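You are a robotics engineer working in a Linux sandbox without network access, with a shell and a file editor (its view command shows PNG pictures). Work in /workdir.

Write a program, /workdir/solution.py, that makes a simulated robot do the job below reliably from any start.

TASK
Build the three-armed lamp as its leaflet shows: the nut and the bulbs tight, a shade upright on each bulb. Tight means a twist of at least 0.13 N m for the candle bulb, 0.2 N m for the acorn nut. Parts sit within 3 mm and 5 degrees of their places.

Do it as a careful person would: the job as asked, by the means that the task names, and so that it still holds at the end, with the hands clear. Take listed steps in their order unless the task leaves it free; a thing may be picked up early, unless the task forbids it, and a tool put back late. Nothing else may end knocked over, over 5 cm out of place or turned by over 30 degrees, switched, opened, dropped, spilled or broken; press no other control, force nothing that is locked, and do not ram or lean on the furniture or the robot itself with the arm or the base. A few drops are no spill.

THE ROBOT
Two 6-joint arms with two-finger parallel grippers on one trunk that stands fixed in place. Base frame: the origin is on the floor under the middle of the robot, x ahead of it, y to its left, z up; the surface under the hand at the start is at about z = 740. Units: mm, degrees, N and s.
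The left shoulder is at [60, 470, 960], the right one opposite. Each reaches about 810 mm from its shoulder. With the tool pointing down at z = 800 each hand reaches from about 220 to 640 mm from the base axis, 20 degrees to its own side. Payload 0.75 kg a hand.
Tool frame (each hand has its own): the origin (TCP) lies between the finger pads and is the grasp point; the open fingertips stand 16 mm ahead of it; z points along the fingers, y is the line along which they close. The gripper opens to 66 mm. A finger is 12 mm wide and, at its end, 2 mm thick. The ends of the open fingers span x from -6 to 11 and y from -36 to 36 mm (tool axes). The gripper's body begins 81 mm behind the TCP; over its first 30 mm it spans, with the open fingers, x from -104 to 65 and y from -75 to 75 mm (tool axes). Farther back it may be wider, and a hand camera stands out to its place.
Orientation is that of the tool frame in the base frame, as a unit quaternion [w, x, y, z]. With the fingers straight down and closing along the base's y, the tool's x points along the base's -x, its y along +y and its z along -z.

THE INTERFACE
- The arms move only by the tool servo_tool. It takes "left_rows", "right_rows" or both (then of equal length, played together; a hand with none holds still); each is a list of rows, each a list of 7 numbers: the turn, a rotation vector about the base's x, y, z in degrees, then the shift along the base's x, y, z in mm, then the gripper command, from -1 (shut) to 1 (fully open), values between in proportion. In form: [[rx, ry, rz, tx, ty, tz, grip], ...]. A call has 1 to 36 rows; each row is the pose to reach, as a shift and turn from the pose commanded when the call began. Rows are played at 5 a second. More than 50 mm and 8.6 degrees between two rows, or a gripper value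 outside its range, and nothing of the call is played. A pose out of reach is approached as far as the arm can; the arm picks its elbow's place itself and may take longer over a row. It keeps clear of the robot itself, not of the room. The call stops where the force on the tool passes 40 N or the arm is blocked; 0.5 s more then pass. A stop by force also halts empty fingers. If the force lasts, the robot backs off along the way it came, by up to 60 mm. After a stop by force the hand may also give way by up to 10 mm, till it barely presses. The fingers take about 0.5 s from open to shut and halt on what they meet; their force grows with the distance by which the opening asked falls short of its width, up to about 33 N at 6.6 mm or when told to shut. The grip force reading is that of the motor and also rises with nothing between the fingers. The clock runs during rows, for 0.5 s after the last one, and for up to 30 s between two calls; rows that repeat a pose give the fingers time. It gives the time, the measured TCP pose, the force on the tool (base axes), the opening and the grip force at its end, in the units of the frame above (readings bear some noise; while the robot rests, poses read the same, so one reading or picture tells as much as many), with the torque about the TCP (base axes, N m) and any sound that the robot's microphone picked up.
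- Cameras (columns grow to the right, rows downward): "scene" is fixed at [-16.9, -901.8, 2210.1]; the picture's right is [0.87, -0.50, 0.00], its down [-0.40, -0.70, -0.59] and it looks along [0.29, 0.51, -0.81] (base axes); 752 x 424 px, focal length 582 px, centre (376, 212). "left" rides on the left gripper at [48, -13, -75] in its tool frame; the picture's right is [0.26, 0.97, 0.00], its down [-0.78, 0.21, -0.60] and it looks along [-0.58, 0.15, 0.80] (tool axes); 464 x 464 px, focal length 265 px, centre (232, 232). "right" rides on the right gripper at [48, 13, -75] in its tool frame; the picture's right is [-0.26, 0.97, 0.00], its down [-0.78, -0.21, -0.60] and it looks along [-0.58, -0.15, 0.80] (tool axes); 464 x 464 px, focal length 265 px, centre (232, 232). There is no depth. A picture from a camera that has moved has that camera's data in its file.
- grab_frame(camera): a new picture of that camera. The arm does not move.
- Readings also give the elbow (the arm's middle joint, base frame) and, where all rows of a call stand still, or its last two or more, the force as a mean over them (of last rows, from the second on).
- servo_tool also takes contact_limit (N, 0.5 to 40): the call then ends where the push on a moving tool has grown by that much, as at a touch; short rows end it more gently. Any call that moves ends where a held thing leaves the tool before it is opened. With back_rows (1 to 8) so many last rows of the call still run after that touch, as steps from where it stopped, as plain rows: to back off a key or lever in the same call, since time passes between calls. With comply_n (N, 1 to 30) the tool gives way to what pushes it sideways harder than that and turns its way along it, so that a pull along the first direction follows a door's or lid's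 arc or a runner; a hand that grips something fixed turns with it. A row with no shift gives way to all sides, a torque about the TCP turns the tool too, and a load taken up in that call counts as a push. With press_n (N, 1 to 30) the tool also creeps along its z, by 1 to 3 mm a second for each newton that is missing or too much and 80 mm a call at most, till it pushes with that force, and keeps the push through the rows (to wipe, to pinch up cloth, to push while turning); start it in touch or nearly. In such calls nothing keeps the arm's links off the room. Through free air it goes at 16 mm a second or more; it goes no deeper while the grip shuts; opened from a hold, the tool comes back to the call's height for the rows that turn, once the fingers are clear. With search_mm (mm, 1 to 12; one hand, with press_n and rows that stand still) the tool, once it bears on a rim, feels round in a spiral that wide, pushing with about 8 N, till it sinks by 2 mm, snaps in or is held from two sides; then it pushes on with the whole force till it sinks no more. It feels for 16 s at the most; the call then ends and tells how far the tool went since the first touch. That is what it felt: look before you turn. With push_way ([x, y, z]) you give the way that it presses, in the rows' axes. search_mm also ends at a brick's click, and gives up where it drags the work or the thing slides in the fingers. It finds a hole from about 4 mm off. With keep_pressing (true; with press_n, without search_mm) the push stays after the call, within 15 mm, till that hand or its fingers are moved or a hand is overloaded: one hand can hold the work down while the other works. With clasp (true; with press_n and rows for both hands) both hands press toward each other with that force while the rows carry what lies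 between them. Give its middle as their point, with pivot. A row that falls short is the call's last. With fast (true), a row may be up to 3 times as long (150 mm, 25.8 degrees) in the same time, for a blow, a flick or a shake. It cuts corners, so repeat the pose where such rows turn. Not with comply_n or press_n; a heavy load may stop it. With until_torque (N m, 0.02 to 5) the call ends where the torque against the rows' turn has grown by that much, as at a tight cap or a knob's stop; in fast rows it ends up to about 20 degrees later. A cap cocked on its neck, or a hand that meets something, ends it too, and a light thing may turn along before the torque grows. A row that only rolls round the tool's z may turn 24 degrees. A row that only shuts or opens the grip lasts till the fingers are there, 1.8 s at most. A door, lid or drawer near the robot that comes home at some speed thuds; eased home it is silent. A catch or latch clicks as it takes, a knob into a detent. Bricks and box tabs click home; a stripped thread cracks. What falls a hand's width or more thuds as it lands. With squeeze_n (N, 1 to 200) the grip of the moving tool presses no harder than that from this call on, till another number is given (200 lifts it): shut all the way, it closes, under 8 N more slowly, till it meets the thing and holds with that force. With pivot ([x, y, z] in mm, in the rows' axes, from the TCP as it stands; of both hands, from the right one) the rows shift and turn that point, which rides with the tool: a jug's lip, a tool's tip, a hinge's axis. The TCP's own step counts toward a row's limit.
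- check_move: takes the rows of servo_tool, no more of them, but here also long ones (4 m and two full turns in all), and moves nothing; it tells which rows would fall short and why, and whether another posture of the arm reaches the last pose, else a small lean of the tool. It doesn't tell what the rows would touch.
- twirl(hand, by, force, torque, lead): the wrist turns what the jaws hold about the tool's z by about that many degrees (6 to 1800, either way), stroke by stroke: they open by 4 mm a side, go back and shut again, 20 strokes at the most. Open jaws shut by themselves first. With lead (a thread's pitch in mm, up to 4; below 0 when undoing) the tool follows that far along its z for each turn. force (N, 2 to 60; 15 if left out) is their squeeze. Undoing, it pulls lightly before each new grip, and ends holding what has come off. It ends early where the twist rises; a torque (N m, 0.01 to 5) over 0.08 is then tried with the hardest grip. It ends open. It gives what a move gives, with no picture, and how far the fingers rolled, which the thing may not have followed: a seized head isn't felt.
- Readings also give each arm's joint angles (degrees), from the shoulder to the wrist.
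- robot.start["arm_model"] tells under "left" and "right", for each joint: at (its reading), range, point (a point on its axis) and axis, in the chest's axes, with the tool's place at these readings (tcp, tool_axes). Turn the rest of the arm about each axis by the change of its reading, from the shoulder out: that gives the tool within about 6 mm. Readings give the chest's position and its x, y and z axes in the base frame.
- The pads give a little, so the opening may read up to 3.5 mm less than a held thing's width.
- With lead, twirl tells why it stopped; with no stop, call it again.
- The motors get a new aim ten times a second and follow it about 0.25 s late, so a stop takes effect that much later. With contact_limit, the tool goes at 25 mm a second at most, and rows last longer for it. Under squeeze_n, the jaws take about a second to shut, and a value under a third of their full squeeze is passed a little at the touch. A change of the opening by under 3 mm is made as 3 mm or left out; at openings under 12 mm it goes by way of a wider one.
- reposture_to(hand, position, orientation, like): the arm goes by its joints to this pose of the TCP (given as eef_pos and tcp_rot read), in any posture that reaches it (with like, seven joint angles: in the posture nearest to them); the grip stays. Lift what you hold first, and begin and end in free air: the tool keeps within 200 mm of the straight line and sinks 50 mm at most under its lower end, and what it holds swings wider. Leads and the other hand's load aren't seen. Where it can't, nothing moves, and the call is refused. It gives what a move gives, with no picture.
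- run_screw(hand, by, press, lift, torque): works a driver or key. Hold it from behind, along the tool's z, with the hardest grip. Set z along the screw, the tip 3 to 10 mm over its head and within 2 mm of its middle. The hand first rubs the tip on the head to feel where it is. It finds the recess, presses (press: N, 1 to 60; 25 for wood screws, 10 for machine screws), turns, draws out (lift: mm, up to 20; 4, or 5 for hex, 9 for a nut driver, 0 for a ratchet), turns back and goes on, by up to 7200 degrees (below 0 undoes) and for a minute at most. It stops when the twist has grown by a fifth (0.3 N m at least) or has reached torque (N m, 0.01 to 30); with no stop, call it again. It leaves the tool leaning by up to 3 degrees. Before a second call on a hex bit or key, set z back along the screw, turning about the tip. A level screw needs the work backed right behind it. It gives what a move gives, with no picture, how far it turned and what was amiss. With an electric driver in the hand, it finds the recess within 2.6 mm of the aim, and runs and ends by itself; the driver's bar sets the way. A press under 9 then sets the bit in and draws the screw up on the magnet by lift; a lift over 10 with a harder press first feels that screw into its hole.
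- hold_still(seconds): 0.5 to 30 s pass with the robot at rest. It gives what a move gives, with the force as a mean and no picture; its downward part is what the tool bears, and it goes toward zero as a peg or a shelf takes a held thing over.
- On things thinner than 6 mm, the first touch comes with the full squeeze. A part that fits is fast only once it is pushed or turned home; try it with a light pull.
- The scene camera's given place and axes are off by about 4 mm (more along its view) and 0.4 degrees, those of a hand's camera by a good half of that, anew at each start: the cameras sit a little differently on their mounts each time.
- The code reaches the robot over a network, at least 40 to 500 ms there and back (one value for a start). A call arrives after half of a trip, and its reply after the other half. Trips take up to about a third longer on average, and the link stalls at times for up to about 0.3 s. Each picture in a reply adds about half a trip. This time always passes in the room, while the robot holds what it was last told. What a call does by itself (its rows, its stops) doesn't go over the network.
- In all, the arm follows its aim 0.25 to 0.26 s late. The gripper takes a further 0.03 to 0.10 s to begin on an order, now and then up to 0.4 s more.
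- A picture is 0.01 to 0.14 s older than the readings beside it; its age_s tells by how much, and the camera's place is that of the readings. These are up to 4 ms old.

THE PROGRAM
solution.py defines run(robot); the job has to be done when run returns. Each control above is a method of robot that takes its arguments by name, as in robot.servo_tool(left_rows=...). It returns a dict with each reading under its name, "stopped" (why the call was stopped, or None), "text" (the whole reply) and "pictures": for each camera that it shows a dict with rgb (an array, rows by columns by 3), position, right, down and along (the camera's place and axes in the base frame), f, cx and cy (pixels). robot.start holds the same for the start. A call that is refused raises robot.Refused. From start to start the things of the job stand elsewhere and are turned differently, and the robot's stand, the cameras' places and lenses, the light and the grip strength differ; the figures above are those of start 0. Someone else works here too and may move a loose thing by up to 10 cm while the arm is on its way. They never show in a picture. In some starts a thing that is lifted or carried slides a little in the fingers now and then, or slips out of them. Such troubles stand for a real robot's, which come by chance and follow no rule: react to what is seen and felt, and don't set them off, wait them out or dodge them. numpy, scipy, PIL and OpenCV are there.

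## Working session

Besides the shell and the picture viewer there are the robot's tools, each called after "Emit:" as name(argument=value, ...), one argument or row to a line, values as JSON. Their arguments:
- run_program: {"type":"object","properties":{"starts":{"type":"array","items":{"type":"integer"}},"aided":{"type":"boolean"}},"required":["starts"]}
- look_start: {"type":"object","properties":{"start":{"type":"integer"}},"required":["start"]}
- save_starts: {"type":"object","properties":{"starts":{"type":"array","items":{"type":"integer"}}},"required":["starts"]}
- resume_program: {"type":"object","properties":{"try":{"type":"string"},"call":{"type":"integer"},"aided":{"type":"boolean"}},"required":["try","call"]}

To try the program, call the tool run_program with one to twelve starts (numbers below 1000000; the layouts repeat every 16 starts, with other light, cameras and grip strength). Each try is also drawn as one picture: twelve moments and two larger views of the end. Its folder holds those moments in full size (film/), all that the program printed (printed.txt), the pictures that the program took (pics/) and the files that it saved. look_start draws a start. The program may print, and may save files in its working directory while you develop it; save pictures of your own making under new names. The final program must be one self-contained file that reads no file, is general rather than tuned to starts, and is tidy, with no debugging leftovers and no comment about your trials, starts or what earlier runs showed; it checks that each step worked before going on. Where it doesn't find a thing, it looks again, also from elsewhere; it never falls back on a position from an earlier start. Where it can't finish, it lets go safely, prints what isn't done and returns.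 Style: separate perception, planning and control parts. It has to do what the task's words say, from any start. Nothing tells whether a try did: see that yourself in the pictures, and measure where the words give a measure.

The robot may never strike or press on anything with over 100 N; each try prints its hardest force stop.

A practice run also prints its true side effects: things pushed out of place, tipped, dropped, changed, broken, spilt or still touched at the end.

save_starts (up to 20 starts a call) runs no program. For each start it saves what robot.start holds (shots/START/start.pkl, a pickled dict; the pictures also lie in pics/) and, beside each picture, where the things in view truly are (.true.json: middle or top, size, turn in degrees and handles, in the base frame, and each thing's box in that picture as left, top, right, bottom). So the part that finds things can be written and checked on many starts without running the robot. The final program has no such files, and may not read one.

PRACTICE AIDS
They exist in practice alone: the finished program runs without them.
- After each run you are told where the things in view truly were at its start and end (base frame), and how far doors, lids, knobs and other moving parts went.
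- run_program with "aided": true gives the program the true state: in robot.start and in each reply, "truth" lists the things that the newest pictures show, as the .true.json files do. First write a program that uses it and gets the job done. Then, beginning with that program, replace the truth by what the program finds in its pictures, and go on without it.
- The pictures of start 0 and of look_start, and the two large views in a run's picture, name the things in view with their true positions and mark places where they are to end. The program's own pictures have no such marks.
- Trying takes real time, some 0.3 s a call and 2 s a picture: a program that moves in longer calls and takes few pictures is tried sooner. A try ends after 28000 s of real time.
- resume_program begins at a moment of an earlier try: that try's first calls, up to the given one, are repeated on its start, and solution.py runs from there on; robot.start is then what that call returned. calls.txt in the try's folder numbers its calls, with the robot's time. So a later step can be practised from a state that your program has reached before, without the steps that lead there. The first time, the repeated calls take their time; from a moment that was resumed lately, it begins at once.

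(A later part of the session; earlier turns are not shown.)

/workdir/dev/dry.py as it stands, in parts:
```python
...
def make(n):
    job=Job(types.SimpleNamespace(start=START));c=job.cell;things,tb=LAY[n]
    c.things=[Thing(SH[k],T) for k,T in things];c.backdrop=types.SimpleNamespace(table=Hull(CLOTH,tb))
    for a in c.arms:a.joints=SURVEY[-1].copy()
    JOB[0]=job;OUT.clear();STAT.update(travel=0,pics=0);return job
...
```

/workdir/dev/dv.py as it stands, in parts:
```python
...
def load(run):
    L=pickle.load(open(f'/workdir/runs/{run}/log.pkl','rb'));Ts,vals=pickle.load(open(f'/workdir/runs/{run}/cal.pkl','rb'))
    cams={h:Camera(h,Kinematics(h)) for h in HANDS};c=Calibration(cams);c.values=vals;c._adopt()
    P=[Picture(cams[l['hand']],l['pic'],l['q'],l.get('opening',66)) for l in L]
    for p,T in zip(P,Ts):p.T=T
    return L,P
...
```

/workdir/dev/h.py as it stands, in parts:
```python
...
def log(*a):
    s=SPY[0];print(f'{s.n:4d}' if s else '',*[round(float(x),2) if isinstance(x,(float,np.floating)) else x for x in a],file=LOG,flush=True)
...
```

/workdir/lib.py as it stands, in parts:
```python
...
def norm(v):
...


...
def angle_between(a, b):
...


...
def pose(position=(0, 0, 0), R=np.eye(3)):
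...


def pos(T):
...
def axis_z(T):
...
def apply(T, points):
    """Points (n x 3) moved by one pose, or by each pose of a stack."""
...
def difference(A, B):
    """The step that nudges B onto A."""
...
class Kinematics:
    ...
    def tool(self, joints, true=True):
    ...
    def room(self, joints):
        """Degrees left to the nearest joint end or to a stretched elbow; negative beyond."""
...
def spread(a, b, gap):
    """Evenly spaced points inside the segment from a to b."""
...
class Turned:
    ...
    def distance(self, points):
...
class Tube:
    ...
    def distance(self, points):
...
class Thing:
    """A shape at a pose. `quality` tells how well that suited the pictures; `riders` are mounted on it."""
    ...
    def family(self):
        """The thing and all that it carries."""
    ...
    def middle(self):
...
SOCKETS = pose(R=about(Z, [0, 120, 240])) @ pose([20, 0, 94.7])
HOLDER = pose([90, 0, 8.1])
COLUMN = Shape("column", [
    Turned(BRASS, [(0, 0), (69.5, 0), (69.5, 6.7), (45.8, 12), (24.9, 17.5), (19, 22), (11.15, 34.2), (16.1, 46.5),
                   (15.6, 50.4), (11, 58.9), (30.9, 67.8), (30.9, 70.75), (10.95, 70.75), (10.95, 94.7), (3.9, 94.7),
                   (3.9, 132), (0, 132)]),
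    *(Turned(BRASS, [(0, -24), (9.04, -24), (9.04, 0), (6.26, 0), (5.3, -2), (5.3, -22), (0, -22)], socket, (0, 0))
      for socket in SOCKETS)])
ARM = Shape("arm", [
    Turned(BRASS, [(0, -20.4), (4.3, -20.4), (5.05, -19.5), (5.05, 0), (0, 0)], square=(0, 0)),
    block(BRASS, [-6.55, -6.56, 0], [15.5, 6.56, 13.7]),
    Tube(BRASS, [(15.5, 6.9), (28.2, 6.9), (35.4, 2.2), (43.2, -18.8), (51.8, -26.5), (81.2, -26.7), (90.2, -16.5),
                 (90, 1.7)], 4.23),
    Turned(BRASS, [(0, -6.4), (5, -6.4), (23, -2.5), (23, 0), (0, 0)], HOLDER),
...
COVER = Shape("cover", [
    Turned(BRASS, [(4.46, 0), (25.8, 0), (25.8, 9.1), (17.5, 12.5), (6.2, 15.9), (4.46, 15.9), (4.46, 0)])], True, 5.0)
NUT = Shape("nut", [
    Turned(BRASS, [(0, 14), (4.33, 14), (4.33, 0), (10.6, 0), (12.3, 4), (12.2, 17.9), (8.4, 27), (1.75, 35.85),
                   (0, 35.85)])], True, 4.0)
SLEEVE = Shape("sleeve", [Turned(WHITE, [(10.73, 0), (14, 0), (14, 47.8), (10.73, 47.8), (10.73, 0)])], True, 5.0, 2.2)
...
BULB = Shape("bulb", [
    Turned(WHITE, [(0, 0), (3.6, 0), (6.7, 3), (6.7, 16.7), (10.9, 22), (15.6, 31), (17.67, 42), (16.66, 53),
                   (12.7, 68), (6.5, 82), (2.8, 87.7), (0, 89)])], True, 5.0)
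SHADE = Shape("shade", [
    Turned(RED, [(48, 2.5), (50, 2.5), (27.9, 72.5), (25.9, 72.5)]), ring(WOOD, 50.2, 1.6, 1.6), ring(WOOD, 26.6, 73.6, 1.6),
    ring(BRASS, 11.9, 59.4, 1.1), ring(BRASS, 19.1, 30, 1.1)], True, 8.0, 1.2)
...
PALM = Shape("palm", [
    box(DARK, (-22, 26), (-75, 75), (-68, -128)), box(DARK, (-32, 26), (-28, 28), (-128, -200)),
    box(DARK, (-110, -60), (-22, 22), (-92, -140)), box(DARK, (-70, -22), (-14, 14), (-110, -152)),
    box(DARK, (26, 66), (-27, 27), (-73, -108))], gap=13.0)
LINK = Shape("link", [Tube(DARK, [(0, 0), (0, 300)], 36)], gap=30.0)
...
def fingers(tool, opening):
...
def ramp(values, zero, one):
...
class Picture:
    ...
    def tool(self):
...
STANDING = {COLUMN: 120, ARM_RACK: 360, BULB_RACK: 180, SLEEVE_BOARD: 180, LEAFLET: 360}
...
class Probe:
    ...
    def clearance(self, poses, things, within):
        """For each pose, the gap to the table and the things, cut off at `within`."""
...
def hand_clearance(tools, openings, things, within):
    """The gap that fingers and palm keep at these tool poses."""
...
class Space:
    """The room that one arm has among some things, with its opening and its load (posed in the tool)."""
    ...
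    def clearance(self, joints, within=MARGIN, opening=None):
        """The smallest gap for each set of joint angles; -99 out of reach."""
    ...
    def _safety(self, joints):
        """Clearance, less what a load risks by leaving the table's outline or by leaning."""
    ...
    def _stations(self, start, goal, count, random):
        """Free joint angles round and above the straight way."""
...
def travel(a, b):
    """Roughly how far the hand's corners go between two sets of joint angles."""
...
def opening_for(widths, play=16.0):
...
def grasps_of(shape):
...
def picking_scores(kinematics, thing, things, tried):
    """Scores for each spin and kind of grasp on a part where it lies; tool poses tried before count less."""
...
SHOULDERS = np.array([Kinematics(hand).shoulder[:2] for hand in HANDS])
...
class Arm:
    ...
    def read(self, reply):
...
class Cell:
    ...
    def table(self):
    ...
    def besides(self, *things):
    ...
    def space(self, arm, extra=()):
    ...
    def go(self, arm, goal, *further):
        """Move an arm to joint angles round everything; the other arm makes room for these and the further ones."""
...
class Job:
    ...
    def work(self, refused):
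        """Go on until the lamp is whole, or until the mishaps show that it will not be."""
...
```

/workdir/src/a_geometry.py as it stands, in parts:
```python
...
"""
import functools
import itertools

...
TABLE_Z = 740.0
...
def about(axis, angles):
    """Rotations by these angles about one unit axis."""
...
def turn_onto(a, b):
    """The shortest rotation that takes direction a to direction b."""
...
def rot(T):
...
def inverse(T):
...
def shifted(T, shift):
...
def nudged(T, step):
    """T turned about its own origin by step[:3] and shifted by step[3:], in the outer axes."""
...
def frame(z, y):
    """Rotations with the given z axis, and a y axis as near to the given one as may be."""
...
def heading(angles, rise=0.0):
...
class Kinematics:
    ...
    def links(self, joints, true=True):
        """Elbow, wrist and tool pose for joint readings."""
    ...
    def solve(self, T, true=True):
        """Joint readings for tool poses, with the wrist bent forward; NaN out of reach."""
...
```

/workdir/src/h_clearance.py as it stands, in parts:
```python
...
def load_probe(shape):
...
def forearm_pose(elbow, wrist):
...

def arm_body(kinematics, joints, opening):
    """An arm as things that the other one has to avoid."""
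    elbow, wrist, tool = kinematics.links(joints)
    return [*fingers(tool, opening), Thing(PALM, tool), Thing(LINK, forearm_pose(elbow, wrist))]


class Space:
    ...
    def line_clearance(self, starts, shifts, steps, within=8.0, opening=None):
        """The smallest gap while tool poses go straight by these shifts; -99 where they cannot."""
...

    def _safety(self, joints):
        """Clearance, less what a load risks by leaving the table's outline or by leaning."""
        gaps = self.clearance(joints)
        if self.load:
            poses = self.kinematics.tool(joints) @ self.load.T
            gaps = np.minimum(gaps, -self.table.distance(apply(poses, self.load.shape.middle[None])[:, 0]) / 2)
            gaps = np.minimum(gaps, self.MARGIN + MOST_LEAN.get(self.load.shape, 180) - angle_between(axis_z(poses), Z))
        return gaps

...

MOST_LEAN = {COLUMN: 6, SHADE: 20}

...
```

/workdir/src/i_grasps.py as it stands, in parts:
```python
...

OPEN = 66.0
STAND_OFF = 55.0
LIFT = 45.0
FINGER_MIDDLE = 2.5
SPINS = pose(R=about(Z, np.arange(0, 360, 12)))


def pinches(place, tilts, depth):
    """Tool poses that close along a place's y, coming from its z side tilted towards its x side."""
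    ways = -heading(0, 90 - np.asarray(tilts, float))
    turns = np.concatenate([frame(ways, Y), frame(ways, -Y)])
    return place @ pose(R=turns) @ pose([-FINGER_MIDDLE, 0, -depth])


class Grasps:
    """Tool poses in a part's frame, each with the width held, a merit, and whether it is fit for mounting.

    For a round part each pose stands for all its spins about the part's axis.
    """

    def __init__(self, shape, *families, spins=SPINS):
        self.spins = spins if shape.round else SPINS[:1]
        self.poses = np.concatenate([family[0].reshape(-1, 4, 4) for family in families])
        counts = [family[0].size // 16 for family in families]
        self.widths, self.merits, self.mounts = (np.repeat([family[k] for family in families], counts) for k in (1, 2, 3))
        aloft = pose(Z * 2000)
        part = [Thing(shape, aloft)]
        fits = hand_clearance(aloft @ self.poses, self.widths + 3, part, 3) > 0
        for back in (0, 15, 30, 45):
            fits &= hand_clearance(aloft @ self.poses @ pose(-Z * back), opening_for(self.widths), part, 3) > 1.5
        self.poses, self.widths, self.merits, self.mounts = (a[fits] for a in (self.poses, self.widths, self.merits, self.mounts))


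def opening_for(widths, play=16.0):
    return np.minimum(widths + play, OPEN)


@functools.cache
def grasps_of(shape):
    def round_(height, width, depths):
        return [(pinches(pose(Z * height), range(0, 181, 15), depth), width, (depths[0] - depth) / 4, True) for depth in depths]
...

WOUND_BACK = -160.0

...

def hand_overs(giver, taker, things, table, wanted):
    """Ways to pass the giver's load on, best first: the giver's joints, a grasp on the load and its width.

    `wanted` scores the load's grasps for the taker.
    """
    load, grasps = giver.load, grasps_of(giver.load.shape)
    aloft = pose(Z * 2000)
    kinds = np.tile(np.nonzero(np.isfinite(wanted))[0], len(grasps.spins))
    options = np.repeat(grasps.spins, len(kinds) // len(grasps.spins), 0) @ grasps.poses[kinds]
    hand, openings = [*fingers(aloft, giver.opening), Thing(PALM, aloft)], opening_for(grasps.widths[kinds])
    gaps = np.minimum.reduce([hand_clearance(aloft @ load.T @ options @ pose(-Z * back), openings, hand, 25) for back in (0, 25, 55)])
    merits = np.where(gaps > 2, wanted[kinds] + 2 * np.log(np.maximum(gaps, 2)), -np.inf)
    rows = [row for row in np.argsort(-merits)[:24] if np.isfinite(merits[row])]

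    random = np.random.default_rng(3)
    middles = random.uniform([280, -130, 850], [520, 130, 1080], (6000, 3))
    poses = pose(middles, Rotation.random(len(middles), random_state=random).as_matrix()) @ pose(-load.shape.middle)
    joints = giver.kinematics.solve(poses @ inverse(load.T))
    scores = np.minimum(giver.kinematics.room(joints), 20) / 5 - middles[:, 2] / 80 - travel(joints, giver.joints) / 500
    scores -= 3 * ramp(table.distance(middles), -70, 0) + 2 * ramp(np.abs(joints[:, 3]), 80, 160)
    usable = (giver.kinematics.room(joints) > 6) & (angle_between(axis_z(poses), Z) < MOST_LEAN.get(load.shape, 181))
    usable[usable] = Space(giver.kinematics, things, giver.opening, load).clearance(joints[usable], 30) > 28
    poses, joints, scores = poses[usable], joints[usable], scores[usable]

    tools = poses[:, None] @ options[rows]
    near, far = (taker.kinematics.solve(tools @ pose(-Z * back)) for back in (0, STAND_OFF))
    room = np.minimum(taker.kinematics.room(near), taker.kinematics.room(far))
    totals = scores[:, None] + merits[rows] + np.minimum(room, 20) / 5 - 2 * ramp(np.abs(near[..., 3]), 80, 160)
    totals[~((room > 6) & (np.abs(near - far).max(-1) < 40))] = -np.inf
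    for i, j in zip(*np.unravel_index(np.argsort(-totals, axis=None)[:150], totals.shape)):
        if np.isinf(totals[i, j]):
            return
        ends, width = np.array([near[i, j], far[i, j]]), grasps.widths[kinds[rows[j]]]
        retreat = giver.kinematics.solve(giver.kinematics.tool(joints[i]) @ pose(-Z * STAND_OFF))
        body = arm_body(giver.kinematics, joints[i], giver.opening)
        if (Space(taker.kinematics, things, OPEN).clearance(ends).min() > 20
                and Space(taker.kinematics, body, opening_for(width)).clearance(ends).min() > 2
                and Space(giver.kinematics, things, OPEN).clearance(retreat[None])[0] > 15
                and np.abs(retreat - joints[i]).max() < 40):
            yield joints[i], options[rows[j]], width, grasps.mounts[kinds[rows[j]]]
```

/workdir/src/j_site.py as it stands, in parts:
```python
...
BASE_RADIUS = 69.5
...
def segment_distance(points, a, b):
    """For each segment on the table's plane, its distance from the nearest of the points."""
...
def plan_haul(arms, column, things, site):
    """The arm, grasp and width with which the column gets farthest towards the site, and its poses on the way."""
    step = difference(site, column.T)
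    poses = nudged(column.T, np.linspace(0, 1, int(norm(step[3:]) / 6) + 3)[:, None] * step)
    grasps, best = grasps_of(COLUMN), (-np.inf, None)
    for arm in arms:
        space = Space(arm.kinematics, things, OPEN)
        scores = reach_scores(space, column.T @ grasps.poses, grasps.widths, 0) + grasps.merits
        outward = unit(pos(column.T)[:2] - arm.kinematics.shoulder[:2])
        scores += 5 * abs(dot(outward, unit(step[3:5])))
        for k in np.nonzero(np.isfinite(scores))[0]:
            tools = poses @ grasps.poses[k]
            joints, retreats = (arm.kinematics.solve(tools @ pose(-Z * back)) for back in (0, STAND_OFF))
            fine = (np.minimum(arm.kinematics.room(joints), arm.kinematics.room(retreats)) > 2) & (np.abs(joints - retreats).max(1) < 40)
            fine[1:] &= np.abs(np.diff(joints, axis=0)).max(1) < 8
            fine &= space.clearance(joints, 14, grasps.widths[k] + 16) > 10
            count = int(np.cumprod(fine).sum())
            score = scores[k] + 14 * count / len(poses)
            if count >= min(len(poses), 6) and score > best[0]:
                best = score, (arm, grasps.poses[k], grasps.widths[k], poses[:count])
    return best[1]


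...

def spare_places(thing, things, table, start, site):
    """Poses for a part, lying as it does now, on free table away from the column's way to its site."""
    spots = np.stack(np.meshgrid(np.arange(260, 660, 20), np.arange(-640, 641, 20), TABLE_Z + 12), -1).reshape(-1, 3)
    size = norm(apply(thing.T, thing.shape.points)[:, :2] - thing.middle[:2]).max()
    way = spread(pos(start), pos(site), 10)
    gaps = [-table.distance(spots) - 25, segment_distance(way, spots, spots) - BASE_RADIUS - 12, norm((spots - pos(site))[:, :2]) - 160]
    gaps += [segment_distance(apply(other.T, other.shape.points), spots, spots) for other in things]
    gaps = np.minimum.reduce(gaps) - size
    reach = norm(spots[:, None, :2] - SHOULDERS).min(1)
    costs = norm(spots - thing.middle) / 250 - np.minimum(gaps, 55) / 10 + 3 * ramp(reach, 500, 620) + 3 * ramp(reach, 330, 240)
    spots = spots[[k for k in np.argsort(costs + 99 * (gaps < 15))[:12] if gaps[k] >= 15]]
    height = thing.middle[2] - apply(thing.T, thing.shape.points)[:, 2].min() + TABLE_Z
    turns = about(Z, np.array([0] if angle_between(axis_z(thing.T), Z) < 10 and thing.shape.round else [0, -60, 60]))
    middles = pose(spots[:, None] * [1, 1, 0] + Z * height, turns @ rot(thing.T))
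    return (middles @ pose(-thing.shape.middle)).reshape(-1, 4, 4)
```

```bash
cd /workdir && cat > /tmp/d2.py <<'EOF'
__name__='x';exec(open('/workdir/dev/dry.py').read())
aloft=pose(Z*2000)
for shape in (ARM,COVER,NUT,SLEEVE,BULB,SHADE):
    g=grasps_of(shape);t=time.time()
    mk=np.nonzero(g.mounts)[0];print(shape.name,len(g.poses),'mounts',len(mk),'spins',len(g.spins))
    M=[]
    for k in mk:
        opts=(g.spins[::2,None]@g.poses).reshape(-1,4,4);w=np.tile(g.widths,len(g.spins[::2]))
        gaps=[]
        for back in (0,25,55):
            T=aloft@g.poses[k]@pose(-Z*back);hand=[*fingers(T,opening_for(g.widths[k])),Thing(PALM,T)]
            gaps.append(hand_clearance(aloft@opts,w,hand,25))
        M.append(np.min(gaps,0).reshape(-1,len(g.poses)).max(0))
    M=np.array(M);print('  time',round(time.time()-t,1))
    tilt=angle_between(axis_z(g.poses),-Z).round()
    if shape is ARM:
        for w in (20.7,8.5):
            r=g.widths==w
            print(w,[(tl,int((M[:,r&(tilt==tl)].max(0)>2).sum()),int((M[:,r&(tilt==tl)].max(0)>8).sum()),int((r&(tilt==tl)).sum())) for tl in np.unique(tilt[r])[::1 if w>10 else 6].tolist()])
    else:
        print('  ',[(a,round(float(M[:,tilt==a].max()),0)) for a in np.unique(tilt).tolist()])
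EOF
OMP_NUM_THREADS=1 python /tmp/d2.py
```

```text
arm 565 mounts 9 spins 1
  time 2.3
20.7 [(0.0, 13, 0, 60), (15.0, 20, 19, 60), (30.0, 28, 27, 60), (45.0, 35, 31, 60), (60.0, 36, 36, 60), (75.0, 36, 36, 56), (90.0, 36, 36, 45), (105.0, 38, 36, 44), (120.0, 19, 18, 19)]
8.5 [(64.0, 0, 0, 2), (125.0, 8, 8, 8), (156.0, 4, 4, 4)]
cover 52 mounts 52 spins 30
  time 12.4
   [(0.0, 21.0), (15.0, 20.0), (30.0, 19.0), (45.0, 18.0), (60.0, 16.0), (75.0, 14.0), (90.0, 11.0), (105.0, 14.0), (120.0, 16.0), (135.0, 18.0), (150.0, 19.0), (165.0, 20.0), (180.0, 21.0)]
nut 52 mounts 52 spins 30
  time 16.4
   [(0.0, 8.0), (15.0, 7.0), (30.0, 5.0), (45.0, 4.0), (60.0, 2.0), (75.0, 2.0), (90.0, 1.0), (105.0, 2.0), (120.0, 2.0), (135.0, 4.0), (150.0, 5.0), (165.0, 7.0), (180.0, 8.0)]
sleeve 52 mounts 52 spins 30
  time 16.0
   [(0.0, 10.0), (15.0, 9.0), (30.0, 7.0), (45.0, 6.0), (60.0, 4.0), (75.0, 2.0), (90.0, 2.0), (105.0, 2.0), (120.0, 4.0), (135.0, 6.0), (150.0, 7.0), (165.0, 9.0), (180.0, 10.0)]
bulb 52 mounts 52 spins 30
  time 17.2
   [(0.0, 12.0), (15.0, 11.0), (30.0, 9.0), (45.0, 7.0), (60.0, 6.0), (75.0, 4.0), (90.0, 2.0), (105.0, 4.0), (120.0, 6.0), (135.0, 7.0), (150.0, 9.0), (165.0, 11.0), (180.0, 12.0)]
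shade 6 mounts 6 spins 9
  time 0.1
   [(18.0, -19.0), (33.0, -12.0), (46.0, 5.0)]
```

```bash
cd /workdir && cat > /tmp/d3.py <<'EOF'
__name__='x';exec(open('/workdir/dev/dry.py').read())
_path=Space.path
def path(s,a,b):
    r=_path(s,a,b)
    if r is None:
        e=np.array([a,b]);print('FAIL in',[sys._getframe(k).f_code.co_name for k in (1,2,3)],s.load and s.load.shape.name,'joints',a,b,'safety',s._safety(e),'clear',s.clearance(e),'pos',pos(s.kinematics.tool(e)).tolist().__repr__()[:0],pos(s.kinematics.tool(e)).ravel(),'room',s.kinematics.room(e))
        N=s._stations(a,b,110,np.random.default_rng(1));print('   stations',len(N))
        if s.load:
            P=s.kinematics.tool(e)@s.load.T;print('   table',s.table.distance(apply(P,s.load.shape.middle[None])[:,0]),'lean',angle_between(axis_z(P),Z))
        for k,(q,nm) in enumerate(((a,'start'),(b,'goal'))):
            n=0
            for node in N:
                J=np.linspace(q,node,int(travel(q,node)/14)+3)[1:-1];st=difference(s.kinematics.tool(J)[:,None],s.kinematics.tool(e))
                need=np.minimum((s._safety(e)-2.5+0.2*(norm(st[...,3:])+norm(st[...,:3]))).min(1),20);n+=(s._safety(J)>need).all()
            print('   ',nm,'links',n)
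        C[0]+=1
        if C[0]>=2:raise SystemExit
    return r
Space.path=path
for n in map(int,sys.argv[1:]):
    C=[0];print('==',n);job=make(n)
    try:job.work(KeyError)
    except SystemExit:pass
EOF
export OMP_NUM_THREADS=1; python /tmp/d3.py 8 3 13 > /tmp/a 2>&1 & python /tmp/d3.py 2 9 14 > /tmp/b 2>&1; wait; cat /tmp/a /tmp/b | grep -v '^Trying'
```

```text
== 8
FAIL in ['go', 'line_up', 'mount'] arm joints [ 28.5  38.3  71.5   1.4  69.6 117.8] [  61.2   33.8   71.9    0.    74.3 -112.6] safety [20.8 10.6] clear [20.8 11.2] pos  [512.2 219.3 857.1 303.2  27.1 895. ] room [25.7 26. ]
   stations 110
   table [-276.4  -21.2] lean [1.4 0. ]
    start links 95
    goal links 0
FAIL in ['go', 'line_up', 'mount'] arm joints [ 28.5  38.3  71.5   1.4  69.6 117.8] [  61.2   33.8   71.9    0.    74.3 -112.6] safety [20.8 10.6] clear [20.8 11.2] pos  [512.2 219.3 857.1 303.2  27.1 895. ] room [25.7 26. ]
   stations 110
   table [-276.4  -21.2] lean [1.4 0. ]
    start links 95
    goal links 0
== 3
FAIL in ['go', 'line_up', 'mount'] arm joints [ 25.6  37.6  76.7  -3.   68.2 -51.4] [ 61.2  51.1  40.3   0.   88.6 -96.6] safety [22.   8.1] clear [22.  11.2] pos  [ 510.7 -264.8  838.5  335.    30.2  895.3] room [28.4 10.1]
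   stations 110
   table [-244.   -16.2] lean [3.7 0. ]
    start links 107
    goal links 0
FAIL in ['go', 'line_up', 'mount'] arm joints [ 25.6  37.6  76.7  -3.   68.2 -51.4] [ 61.2  51.1  40.3   0.   88.6 -96.6] safety [22.   8.1] clear [22.  11.2] pos  [ 510.7 -264.8  838.5  335.    30.2  895.3] room [28.4 10.1]
   stations 110
   table [-244.   -16.2] lean [3.7 0. ]
    start links 107
    goal links 0
== 13
FAIL in ['go', 'line_up', 'mount'] arm joints [  40.1   61.3   33.7  -15.2   73.2 -127.1] [  65.7   46.3   50.8  -14.4   78.1 -107.3] safety [22.   8.5] clear [22.  11.2] pos  [575.6 101.6 836.4 340.5 -32.4 894. ] room [ 6.9 15.4]
   stations 110
   table [-253.1  -17. ] lean [4. 0.]
    start links 100
    goal links 0
FAIL in ['go', 'line_up', 'mount'] arm joints [  40.1   61.3   33.7  -15.2   73.2 -127.1] [  65.7   46.3   50.8  -14.4   78.1 -107.3] safety [22.   8.5] clear [22.  11.2] pos  [575.6 101.6 836.4 340.5 -32.4 894. ] room [ 6.9 15.4]
   stations 110
   table [-253.1  -17. ] lean [4. 0.]
    start links 100
    goal links 0
== 2
FAIL in ['view', 'view', 'line_up'] None joints [ 92.8  31.2 102.6 -90.8  76.8 -23.4] [17.5 39.8 83.6 72.5 88.3 69.5] safety [21.8 22. ] clear [21.8 22. ] pos  [ 232.1   -3.3  949.   441.8 -150.3  933.9] room [38.8 30.2]
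   stations 110
    start links 47
    goal links 34
FAIL in ['go', 'line_up', 'mount'] bulb joints [ 42.   23.9 115.8  45.1  19.6 117. ] [  86.7   29.6   97.2 -105.3   46.5  126.9] safety [17.1 20.5] clear [17.1 20.5] pos  [366.8 130.2 807.1 232.5 -94.5 959.9] room [ 9.6 36.5]
   stations 110
   table [-184.2  -52.4] lean [104.1   0. ]
    start links 13
    goal links 42
== 9
FAIL in ['view', 'view', 'line_up'] None joints [ 95.4  29.7 105.4 -89.3  78.7 -22. ] [20.8 55.  49.1 63.  96.6 64.9] safety [21.6 22. ] clear [21.6 22. ] pos  [ 213.5  -15.5  948.8  489.6 -117.5  928.2] room [40.3 14.5]
   stations 110
    start links 78
    goal links 20
FAIL in ['go', 'line_up', 'mount'] shade joints [ 19.6  32.8  86.9  17.4  29.4 124.1] [ 58.5  29.8  51.9  14.6  68.5 125.4] safety [22. 22.] clear [22. 22.] pos  [ 594.3 -248.1  863.6  331.4   62.8 1066.3] room [19.4 15.9]
   stations 110
   table [-300.8  -72.2] lean [0.1 0. ]
    start links 64
    goal links 43
== 14
FAIL in ['go', 'line_up', 'mount'] bulb joints [-2.9 50.9 57.3 -0.5 69.9 12.3] [  54.9   39.9  105.6  139.2   78.7 -157.5] safety [22.  20.5] clear [22.  20.5] pos  [621.1 500.3 809.4 273.  -55.7 956.5] room [18.6 17.5]
   stations 110
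   table [-144.   -44.2] lean [103.1   0. ]
    start links 95
    goal links 2
FAIL in ['go', 'line_up', 'mount'] bulb joints [-2.9 50.9 57.3 -0.5 69.9 12.3] [  54.9   39.9  105.6  139.2   78.7 -157.5] safety [22.  20.5] clear [22.  20.5] pos  [621.1 500.3 809.4 273.  -55.7 956.5] room [18.6 17.5]
   stations 110
   table [-144.   -44.2] lean [103.1   0. ]
    start links 95
    goal links 2
```

```bash
cd /workdir && cat > /tmp/d4.py <<'EOF'
__name__='x';exec(open('/workdir/dev/dry.py').read())
for n in map(int,sys.argv[1:]):
    job=make(n);c=job.cell;out=[]
    for p in job.loose:
        r=norm(p.middle[:2]-SHOULDERS).min();s=max(picking_scores(a.kinematics,p,c.besides(p),[]).max() for a in c.arms)
        if r>640 or s<-1.5:
            s2=max(picking_scores(a.kinematics,p,[t for t in c.besides(p) if t.shape in STANDING and t.shape is not COLUMN],[]).max() for a in c.arms)
            sh=SHOULDERS[norm(p.middle[:2]-SHOULDERS).argmin()]
            out.append(f'{p.shape.name}@{p.middle[0]:.0f},{p.middle[1]:.0f} r{r:.0f} ax{min(x:=angle_between(axis_z(p.T)[:2],p.middle[:2]-sh),180-x):.0f} s{s:.1f}/{s2:.1f}')
    print(n,'edge %.0f'%c.table.hull.points[:,0].min(),'|',' | '.join(out),flush=True)
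EOF
export OMP_NUM_THREADS=1; python /tmp/d4.py 0 1 2 3 4 5 6 7 > /tmp/a 2>&1 & python /tmp/d4.py 8 9 10 11 12 13 14 15 > /tmp/b 2>&1; wait; cat /tmp/a /tmp/b
```

```text
0 edge 275 | shade@619,-110 r665 ax46 s2.5/2.5 | nut@572,-9 r689 ax44 s-inf/-4.8
1 edge 288 | shade@646,-168 r660 ax46 s2.5/2.5 | arm@764,445 r704 ax56 s-2.8/-2.8 | nut@647,126 r681 ax86 s-inf/-inf
2 edge 184 | 
3 edge 276 | shade@656,-164 r670 ax80 s2.5/2.5
4 edge 173 | bulb@215,82 r418 ax18 s-3.9/-3.9
5 edge 280 | bulb@626,161 r645 ax26 s1.5/1.5 | sleeve@614,20 r714 ax53 s-3.8/0.9
6 edge 276 | shade@543,-34 r650 ax63 s2.5/2.5
7 edge 284 | arm@719,389 r664 ax53 s-0.2/-0.2 | cover@472,169 r510 ax11 s-7.4/1.0
8 edge 236 | bulb@636,-9 r738 ax18 s-inf/-inf
9 edge 236 | bulb@330,332 r304 ax45 s-4.0/-4.0
10 edge 276 | shade@617,-108 r664 ax26 s2.5/2.5 | arm@579,92 r642 ax61 s-0.8/-0.6 | sleeve@575,-8 r692 ax20 s1.3/2.3
11 edge 288 | shade@641,-200 r640 ax8 s2.5/2.5 | arm@600,217 r596 ax86 s-1.7/-1.7 | bulb@355,431 r298 ax55 s-4.0/-4.0
12 edge 184 | bulb@593,67 r668 ax49 s-2.3/-2.3
13 edge 280 | arm@663,238 r646 ax45 s3.9/3.9 | bulb@642,82 r699 ax57 s-inf/-inf
14 edge 228 | 
15 edge 284 | shade@598,-64 r674 ax12 s2.1/2.1 | shade@742,-365 r690 ax22 s0.7/0.7 | cover@359,158 r432 ax41 s-7.8/1.2 | nut@651,32 r736 ax29 s-inf/-inf
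```

```bash
cd /workdir && cp -r src /tmp/src_bak1 && python - <<'EOF'
s=open('src/i_grasps.py').read()
head=s[:s.index("OPEN = 66.0")]
thread=s[s.index("WOUND_BACK = -160.0"):s.index("def hand_overs")]
new='''OPEN = 66.0
STAND_OFF = 55.0
LIFT = 45.0
FINGER_MIDDLE = 2.5
SPINS = pose(R=about(Z, np.arange(0, 360, 15)))
ALOFT = pose(Z * 2000)
MOUNTS, CARRIES, SHIFTS = range(3)  # a grasp is fit for mounting, for passing a part on, or only for shifting it

Grasp = collections.namedtuple("Grasp", "T width use")


def pinches(place, tilts, depth):
    """Tool poses that close along a place's y, coming from its z side tilted towards its x side."""
    ways = -heading(0, 90 - np.asarray(tilts, float))
    turns = np.concatenate([frame(ways, Y), frame(ways, -Y)])
    return place @ pose(R=turns) @ pose([-FINGER_MIDDLE, 0, -depth])


def opening_for(widths):
    return np.minimum(widths + 15, OPEN)


class Grasps:
    """The kinds of grasp on a part: tool poses in its frame, each with the width held, a merit and a use.

    For a round part each kind stands for all its spins about the part's axis.
    """

    def __init__(self, shape, *families, spins=SPINS):
        self.spins = spins if shape.round else SPINS[:1]
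        self.poses = np.concatenate([family[0].reshape(-1, 4, 4) for family in families])
        counts = [family[0].size // 16 for family in families]
        self.widths, self.merits, self.uses = (np.repeat([family[k] for family in families], counts) for k in (1, 2, 3))
        part = [Thing(shape, ALOFT)]
        fits = hand_clearance(ALOFT @ self.poses, self.widths + 3, part, 3) > 0
        for back in (0, 15, 30, 45):
            fits &= hand_clearance(ALOFT @ self.poses @ pose(-Z * back), opening_for(self.widths), part, 3) > 1.5
        self.poses, self.widths, self.merits, self.uses = (a[fits] for a in (self.poses, self.widths, self.merits, self.uses))

    def one(self, spin, kind):
        return Grasp(self.spins[spin] @ self.poses[kind], self.widths[kind], self.uses[kind])


@functools.cache
def grasps_of(shape):
    def across(height, width, depths):
        return [(pinches(pose(Z * height), range(0, 181, 15), depth), width, (depths[0] - depth) / 4, MOUNTS) for depth in depths]

    def askew(height, width, depth):
        places = pose(Z * height, about(X, [-28, 28]))
        return [(places[:, None] @ pinches(pose(), range(30, 151, 15), depth), width, -3.0, SHIFTS)]

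    def endwise(length, depth):
        return [(pinches(pose(Z * length / 2, about(X, 90)), [0], depth), length, -3.0, SHIFTS)]

    if shape is COLUMN:
        return Grasps(shape, (SOCKETS[:, None] @ pinches(pose([2, 0, -11]), range(-30, 76, 15), 8), 18.1, 0.0, CARRIES),
                      (SPINS[:, None] @ pinches(pose(Z * 108), range(0, 76, 15), 8), 7.8, -4.0, CARRIES))
    if shape is ARM:
        block_, bow = pose([4.5, 0, 7.5]), pose([66, 0, -26.6], about(Y, 90))
        return Grasps(shape, (pinches(block_, range(-30, 31, 15), 10.5), 13.1, 2.0, MOUNTS),
                      *((HOLDER @ SPINS[:, None] @ pinches(pose(Z * 29), range(0, 136, 15), depth), 20.7, merit, CARRIES)
                        for depth, merit in ((5, 0.0), (9, -1.0))),
                      (bow @ SPINS[:, None] @ pinches(pose(), range(60, 121, 15), 11), 8.5, -4.0, CARRIES))
    if shape is SHADE:
        walls = {tilt: pose([25.4 - abs(tilt) / 50, tilt / 9, 73.6], about(Y, abs(tilt) / 10 - 17.5) @ about(Z, -90))
                 for tilt in range(-45, 46, 15)}
        return Grasps(shape, *((pinches(wall, [tilt], 4 + abs(tilt) / 11), 6.5, -(tilt / 30) ** 2, MOUNTS) for tilt, wall in walls.items()),
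                      spins=SPINS[[3, 4, 5, 11, 12, 13, 19, 20, 21]])
    return Grasps(shape, *{
        COVER: across(5.5, 51.6, (12.5,)) + across(7, 51.6, (12.5,)),
        NUT: across(12, 24.5, (6, 9)) + askew(12, 31, 9) + endwise(35.9, 9),
        SLEEVE: across(23.9, 28, (7, 10)) + askew(23.9, 38, 10) + endwise(47.8, 7),
        BULB: across(43, 35.3, (2, 6, 9)) + askew(43, 40, 8)}[shape])


def comfort(kinematics, tools):
    """A score for tool poses: far from the joints' ends, the wrist not turned over, and not leaning much."""
    joints, lean = kinematics.solve(tools), angle_between(axis_z(tools), -Z)
    return np.minimum(kinematics.room(joints), 12) / 3 - (lean / 45) ** 2 - 3 * ramp(np.abs(joints[..., 3]), 70, 150)


def stand_off(tools):
    """Where the hand waits before it goes in to these poses, and after it has let go."""
    return shifted(tools @ pose(-Z * STAND_OFF), Z * 15)


def reach_scores(space, tools, widths, rise):
    """Scores of tool poses that are entered or left with open fingers, and with shut ones from `rise` above."""
    flat, widths = tools.reshape(-1, 4, 4), np.broadcast_to(widths, tools.shape[:-2]).ravel()
    scores = np.full(len(flat), -np.inf)
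    rows = np.nonzero((space.kinematics.room(space.kinematics.solve(flat)) > 1) & (axis_z(flat)[:, 2] < 0.3))[0]
    gaps = space.line_clearance(flat[rows], -axis_z(flat[rows]) * STAND_OFF, 4, opening=opening_for(widths[rows]))
    rows, gaps = rows[gaps > 0.5], gaps[gaps > 0.5]
    gaps = np.minimum(gaps, space.clearance(space.kinematics.solve(stand_off(flat[rows])), 14, OPEN) - 6)
    gaps = np.minimum(gaps, space.line_clearance(flat[rows], Z * rise, 3, opening=widths[rows]))
    scores[rows] = np.where(gaps > 0.5, 3 * np.log(np.maximum(gaps, 0.5) / 8) + comfort(space.kinematics, flat[rows]), -np.inf)
    return scores.reshape(tools.shape[:-2])


def placing_scores(kinematics, shape, goals, things, rise):
    """For each kind of grasp on a part, the score of the best way to mount the part at one of the goals."""
    grasps = grasps_of(shape)
    kinds = grasps.uses == MOUNTS
    scores = np.full(len(kinds), -np.inf)
    tools = goals[:, None, None] @ grasps.spins[:, None] @ grasps.poses[kinds]
    scores[kinds] = reach_scores(Space(kinematics, things, OPEN), tools, grasps.widths[kinds], rise).max((0, 1))
    return scores


def picking_scores(kinematics, thing, things, tried, use):
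    """Scores for each spin and kind of grasp on a part where it lies; tool poses tried before count less."""
    grasps = grasps_of(thing.shape)
    kinds = grasps.uses <= use
    tools = thing.T @ grasps.spins[:, None] @ grasps.poses[kinds]
    scores = np.full((len(grasps.spins), len(kinds)), -np.inf)
    scores[:, kinds] = reach_scores(Space(kinematics, things, OPEN), tools, grasps.widths[kinds], LIFT) + grasps.merits[kinds]
    for tool in tried:
        steps = difference(tools, tool)
        scores[:, kinds] -= 3 * ramp(norm(steps[..., :3]) + norm(steps[..., 3:]), 50, 10)
    lifted = shifted(thing.T, np.outer([10, 20, 30, LIFT], Z))
    return scores - 8 * ramp(load_probe(thing.shape).clearance(lifted, things, 2).min(), 0, -3)


def passing_scores(shape, holding, width, wanted):
    """Scores for each spin and kind of the wanted grasps on a part, while another hand holds it and then lets go."""
    grasps, giver = grasps_of(shape), ALOFT @ holding
    spins, kinds = np.nonzero(np.isfinite(np.tile(wanted, (len(grasps.spins), 1))))
    tools, gaps = ALOFT @ grasps.spins[spins] @ grasps.poses[kinds], np.full(len(kinds), 12.0)
    for back, opens in itertools.product((0, 25, STAND_OFF), ("taker", "giver")):
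        rows, moved = gaps > 2, pose(-Z * back)
        if opens == "taker":
            gap = hand_clearance(tools[rows] @ moved, opening_for(grasps.widths[kinds[rows]]), hand_body(giver, width), 12)
        else:
            gap = hand_clearance(tools[rows], grasps.widths[kinds[rows]], hand_body(giver @ moved, opening_for(width)), 12)
        gaps[rows] = np.minimum(gaps[rows], gap)
    scores = np.full((len(grasps.spins), len(wanted)), -np.inf)
    scores[spins, kinds] = np.where(gaps > 2, wanted[kinds] + 3 * np.log(np.maximum(gaps, 2) / 12), -np.inf)
    return scores


def plan_pick(arms, thing, things, placings, tried):
    """Score, arm and grasp for picking a part up so that this arm can mount it, or else the other one."""
    grasps, best = grasps_of(thing.shape), (-np.inf, None, None)
    scores = {arm: picking_scores(arm.kinematics, thing, things, tried, CARRIES) for arm in arms}
    for arm in arms:
        totals = scores[arm] + placings[arm]
        if totals.max() > best[0]:
            best = totals.max(), arm, grasps.one(*np.unravel_index(totals.argmax(), totals.shape))
    for arm, other in (arms, arms[::-1]):
        wanted = placings[other] - 7
        for kind in np.argsort(-scores[arm].max(0))[:12 if thing.shape.round else 150]:
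            if scores[arm][:, kind].max() + wanted.max() <= best[0]:
                break
            grasp = grasps.one(scores[arm][:, kind].argmax(), kind)
            total = scores[arm][:, kind].max() + passing_scores(thing.shape, grasp.T, grasp.width, wanted).max()
            if total > best[0]:
                best = total, arm, grasp
    return best


def plan_shift(arms, thing, things, places, tried):
    """Score, arm, grasp and place for carrying a part to one of these places, of which the first are best."""
    grasps, best = grasps_of(thing.shape), (-np.inf, None, None, None)
    for arm in arms:
        scores = picking_scores(arm.kinematics, thing, things, tried, SHIFTS)
        for spin, kind in zip(*np.unravel_index(np.argsort(-scores, axis=None)[:25], scores.shape)):
            if scores[spin, kind] + 4 <= best[0]:
                break
            grasp = grasps.one(spin, kind)
            totals = reach_scores(Space(arm.kinematics, things, OPEN), places @ grasp.T, grasp.width, LIFT)
            totals += scores[spin, kind] - np.linspace(0, 3, len(places))
            if totals.max() > best[0]:
                best = totals.max(), arm, grasp, places[totals.argmax()]
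    return best


def plan_place(arm, goals, things, rise):
    """The goals, spun as need be, at which the arm can put its load the way it holds it; best first."""
    goals = (goals[:, None] @ (SPINS if arm.load.shape.round else SPINS[:1])).reshape(-1, 4, 4)
    tools = goals @ inverse(arm.load.T)
    scores = reach_scores(Space(arm.kinematics, things, OPEN), tools, arm.opening, rise)
    scores -= np.nan_to_num(travel(arm.kinematics.solve(tools), arm.joints)) / 600
    return goals[np.argsort(-scores)[:np.isfinite(scores).sum()]]


'''
tail='''def hand_overs(giver, taker, things, table, wanted):
    """Ways to pass the giver's load on, best first: the giver's joints and the taker's grasp.

    `wanted` scores the kinds of grasp for the taker.
    """
    load, grasps = giver.load, grasps_of(giver.load.shape)
    merits = passing_scores(load.shape, inverse(load.T), giver.opening, wanted)
    spins, kinds = np.unravel_index(np.argsort(-merits, axis=None)[:min(24, np.isfinite(merits).sum())], merits.shape)

    random = np.random.default_rng(3)
    middles = random.uniform([280, -200, 850], [540, 200, 1080], (9000, 3))
    poses = pose(middles, Rotation.random(len(middles), random_state=random).as_matrix()) @ pose(-load.shape.middle)
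    if load.shape in MOST_LEAN:
        poses[:, :3, :3] = about(Z, random.uniform(0, 360, len(poses)))
    joints = giver.kinematics.solve(poses @ inverse(load.T))
    scores = np.minimum(giver.kinematics.room(joints), 20) / 5 - middles[:, 2] / 80 - travel(joints, giver.joints) / 500
    scores -= 3 * ramp(table.distance(middles), -70, 0) + 3 * ramp(np.abs(joints[:, 3]), 70, 150)
    usable = giver.kinematics.room(joints) > 6
    usable[usable] = Space(giver.kinematics, things, giver.opening, load).clearance(joints[usable], 30) > 28
    poses, joints, scores = poses[usable], joints[usable], scores[usable]

    tools = poses[:, None] @ grasps.spins[spins] @ grasps.poses[kinds]
    near, far = (taker.kinematics.solve(tools @ pose(-Z * back)) for back in (0, STAND_OFF))
    room = np.minimum(taker.kinematics.room(near), taker.kinematics.room(far))
    totals = scores[:, None] + merits[spins, kinds] + np.minimum(room, 20) / 5 - 3 * ramp(np.abs(near[..., 3]), 70, 150)
    totals[~((room > 6) & (np.abs(near - far).max(-1) < 40))] = -np.inf
    for i, j in zip(*np.unravel_index(np.argsort(-totals, axis=None)[:min(300, np.isfinite(totals).sum())], totals.shape)):
        ends, grasp = np.array([near[i, j], far[i, j]]), grasps.one(spins[j], kinds[j])
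        retreat = giver.kinematics.solve(giver.kinematics.tool(joints[i]) @ pose(-Z * STAND_OFF))
        body = arm_body(giver.kinematics, joints[i], giver.opening)
        if (Space(taker.kinematics, things, OPEN).clearance(ends).min() > 20
                and Space(taker.kinematics, body, opening_for(grasp.width)).clearance(ends).min() > 2
                and Space(giver.kinematics, things, OPEN).clearance(retreat[None])[0] > 15
                and np.abs(retreat - joints[i]).max() < 40):
            yield joints[i], grasp
'''
open('src/i_grasps.py','w').write(head+new+thread+tail)

s=open('src/a_geometry.py').read()
s=s.replace("import functools\n","import collections\nimport functools\n");open('src/a_geometry.py','w').write(s)

s=open('src/h_clearance.py').read()
s=s.replace('''def arm_body(kinematics, joints, opening):
    """An arm as things that the other one has to avoid."""
    elbow, wrist, tool = kinematics.links(joints)
    return [*fingers(tool, opening), Thing(PALM, tool), Thing(LINK, forearm_pose(elbow, wrist))]
''','''def hand_body(tool, opening):
    return [*fingers(tool, opening), Thing(PALM, tool)]


def arm_body(kinematics, joints, opening):
    """An arm as things that the other one has to avoid."""
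    elbow, wrist, tool = kinematics.links(joints)
    return [*hand_body(tool, opening), Thing(LINK, forearm_pose(elbow, wrist))]
''')
old=s[s.index("    def _safety(self, joints):"):s.index("MOST_LEAN = {")]
new='''    def _risk(self, joints):
        """How far a load goes beyond its bounds: over the table's edge, or leaning."""
        if not self.load:
            return np.zeros(len(joints))
        poses = self.kinematics.tool(joints) @ self.load.T
        outside = self.table.distance(apply(poses, self.load.shape.middle[None])[:, 0]) + 25
        return np.maximum(np.maximum(outside, angle_between(axis_z(poses), Z) - MOST_LEAN.get(self.load.shape, 180)), 0)

    def _stations(self, start, goal, count, random):
        """Free joint angles round and above the straight way."""
        between = start + (goal - start) * np.clip(random.uniform(-0.3, 1.3, (count * 8, 1)), 0, 1)
        scales = random.uniform(0.1, 1, (len(between), 1))
        tools = self.kinematics.tool(between)
        turns = random.normal(size=(len(tools), 3)) * 30
        if self.load and self.load.shape in MOST_LEAN:
            tools[:, :3, :3] = np.array([turn_onto(axis, Z) for axis in axis_z(tools @ self.load.T)]) @ rot(tools)
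            turns *= Z
        shifts = random.normal(size=(len(tools), 3)) * [110, 110, 70] + Z * 110
        joints = self.kinematics.solve(nudged(tools, np.hstack([turns, shifts]) * scales))
        joints = joints[self.kinematics.room(joints) > 2]
        return joints[(self.clearance(joints) > self.MARGIN - 0.1) & (self._risk(joints) == 0)][:count]

    def path(self, start, goal):
        """Joint waypoints from start to goal, or None. Tight ends may be left and entered gradually."""
        ends = np.array([start, goal])
        end_gaps, end_tools, risk = self.clearance(ends), self.kinematics.tool(ends), self._risk(ends).max() + 4
        random = np.random.default_rng(1)

        def is_free(a, b):
            joints = np.linspace(a, b, int(travel(a, b) / 14) + 3)[1:-1]
            steps = difference(self.kinematics.tool(joints)[:, None], end_tools)
            needed = (end_gaps - 2.5 + 0.2 * (norm(steps[..., 3:]) + norm(steps[..., :3]))).min(1)
            needed = np.minimum(needed, self.MARGIN - 2)
            return self._risk(joints).max() < risk and all((self.clearance(joints[k::3]) > needed[k::3]).all() for k in (1, 0, 2))

        if is_free(start, goal):
            return [goal]
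        for count in (40, 150):
            nodes = np.vstack([ends, self._stations(start, goal, count, random)])
            costs, checked = travel(nodes[:, None], nodes) + 60, set()
            costs[0, 1] = costs[1, 0] = np.inf
            while len(checked) < 4 * count:
                lengths, before = dijkstra(costs, indices=1, return_predecessors=True)
                if np.isinf(lengths[0]):
                    break
                route = [0]
                while route[-1] != 1:
                    route.append(before[route[-1]])
                for i, j in zip(route, route[1:]):
                    if (i, j) not in checked:
                        checked |= {(i, j)}
                        if not is_free(nodes[i], nodes[j]):
                            costs[i, j] = costs[j, i] = np.inf
                            costs[:, [i, j]] += 25  # so that the search turns to other stations
                            break
                else:
                    return list(nodes[route[1:]])
        return None


'''
s=s.replace(old,new);open('src/h_clearance.py','w').write(s)

s=open('src/j_site.py').read()
s=s.replace('"""The arm, grasp and width with which the column gets farthest','"""The arm and grasp with which the column gets farthest')
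s=s.replace("best = score, (arm, grasps.poses[k], grasps.widths[k], poses[:count])","best = score, (arm, grasps.one(0, k), poses[:count])")
s=s.replace("grasps.widths[k] + 16)","opening_for(grasps.widths[k]))")
old=s[s.index("def spare_places"):]
new='''def resting_height(thing):
    return thing.middle[2] - apply(thing.T, thing.shape.points)[:, 2].min()


def spare_places(thing, things, table, start, site):
    """Poses for a part, lying as it does now, on free table away from the column's way to its site; best first."""
    spots = np.stack(np.meshgrid(np.arange(240, 660, 20), np.arange(-700, 701, 20), TABLE_Z + 12), -1).reshape(-1, 3)
    size = norm(apply(thing.T, thing.shape.points)[:, :2] - thing.middle[:2]).max()
    way = spread(pos(start), pos(site), 10)
    gaps = [-table.distance(spots) - 25, segment_distance(way, spots, spots) - BASE_RADIUS - 12, norm((spots - pos(site))[:, :2]) - 160]
    gaps += [segment_distance(apply(other.T, other.shape.points), spots, spots) for other in things]
    gaps = np.minimum.reduce(gaps) - size
    reach = norm(spots[:, None, :2] - SHOULDERS).min(1)
    costs = norm(spots - thing.middle) / 250 - np.minimum(gaps, 55) / 10 + 3 * ramp(reach, 500, 620) + 3 * ramp(reach, 330, 240)
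    spots, chosen = spots[gaps > 10][np.argsort(costs[gaps > 10])], []
    while len(spots) and len(chosen) < 14:
        chosen.append(spots[0] + Z * (resting_height(thing) - 12))
        spots = spots[norm(spots - spots[0]) > 70]
    middles = pose(np.reshape(chosen, (-1, 1, 3)), about(Z, [0, 45, -45, 90, -90, 135, -135, 180]) @ rot(thing.T))
    return (middles @ pose(-thing.shape.middle)).reshape(-1, 4, 4)
'''
s=s.replace(old,new);open('src/j_site.py','w').write(s)
EOF
```

```text
(no output)
```

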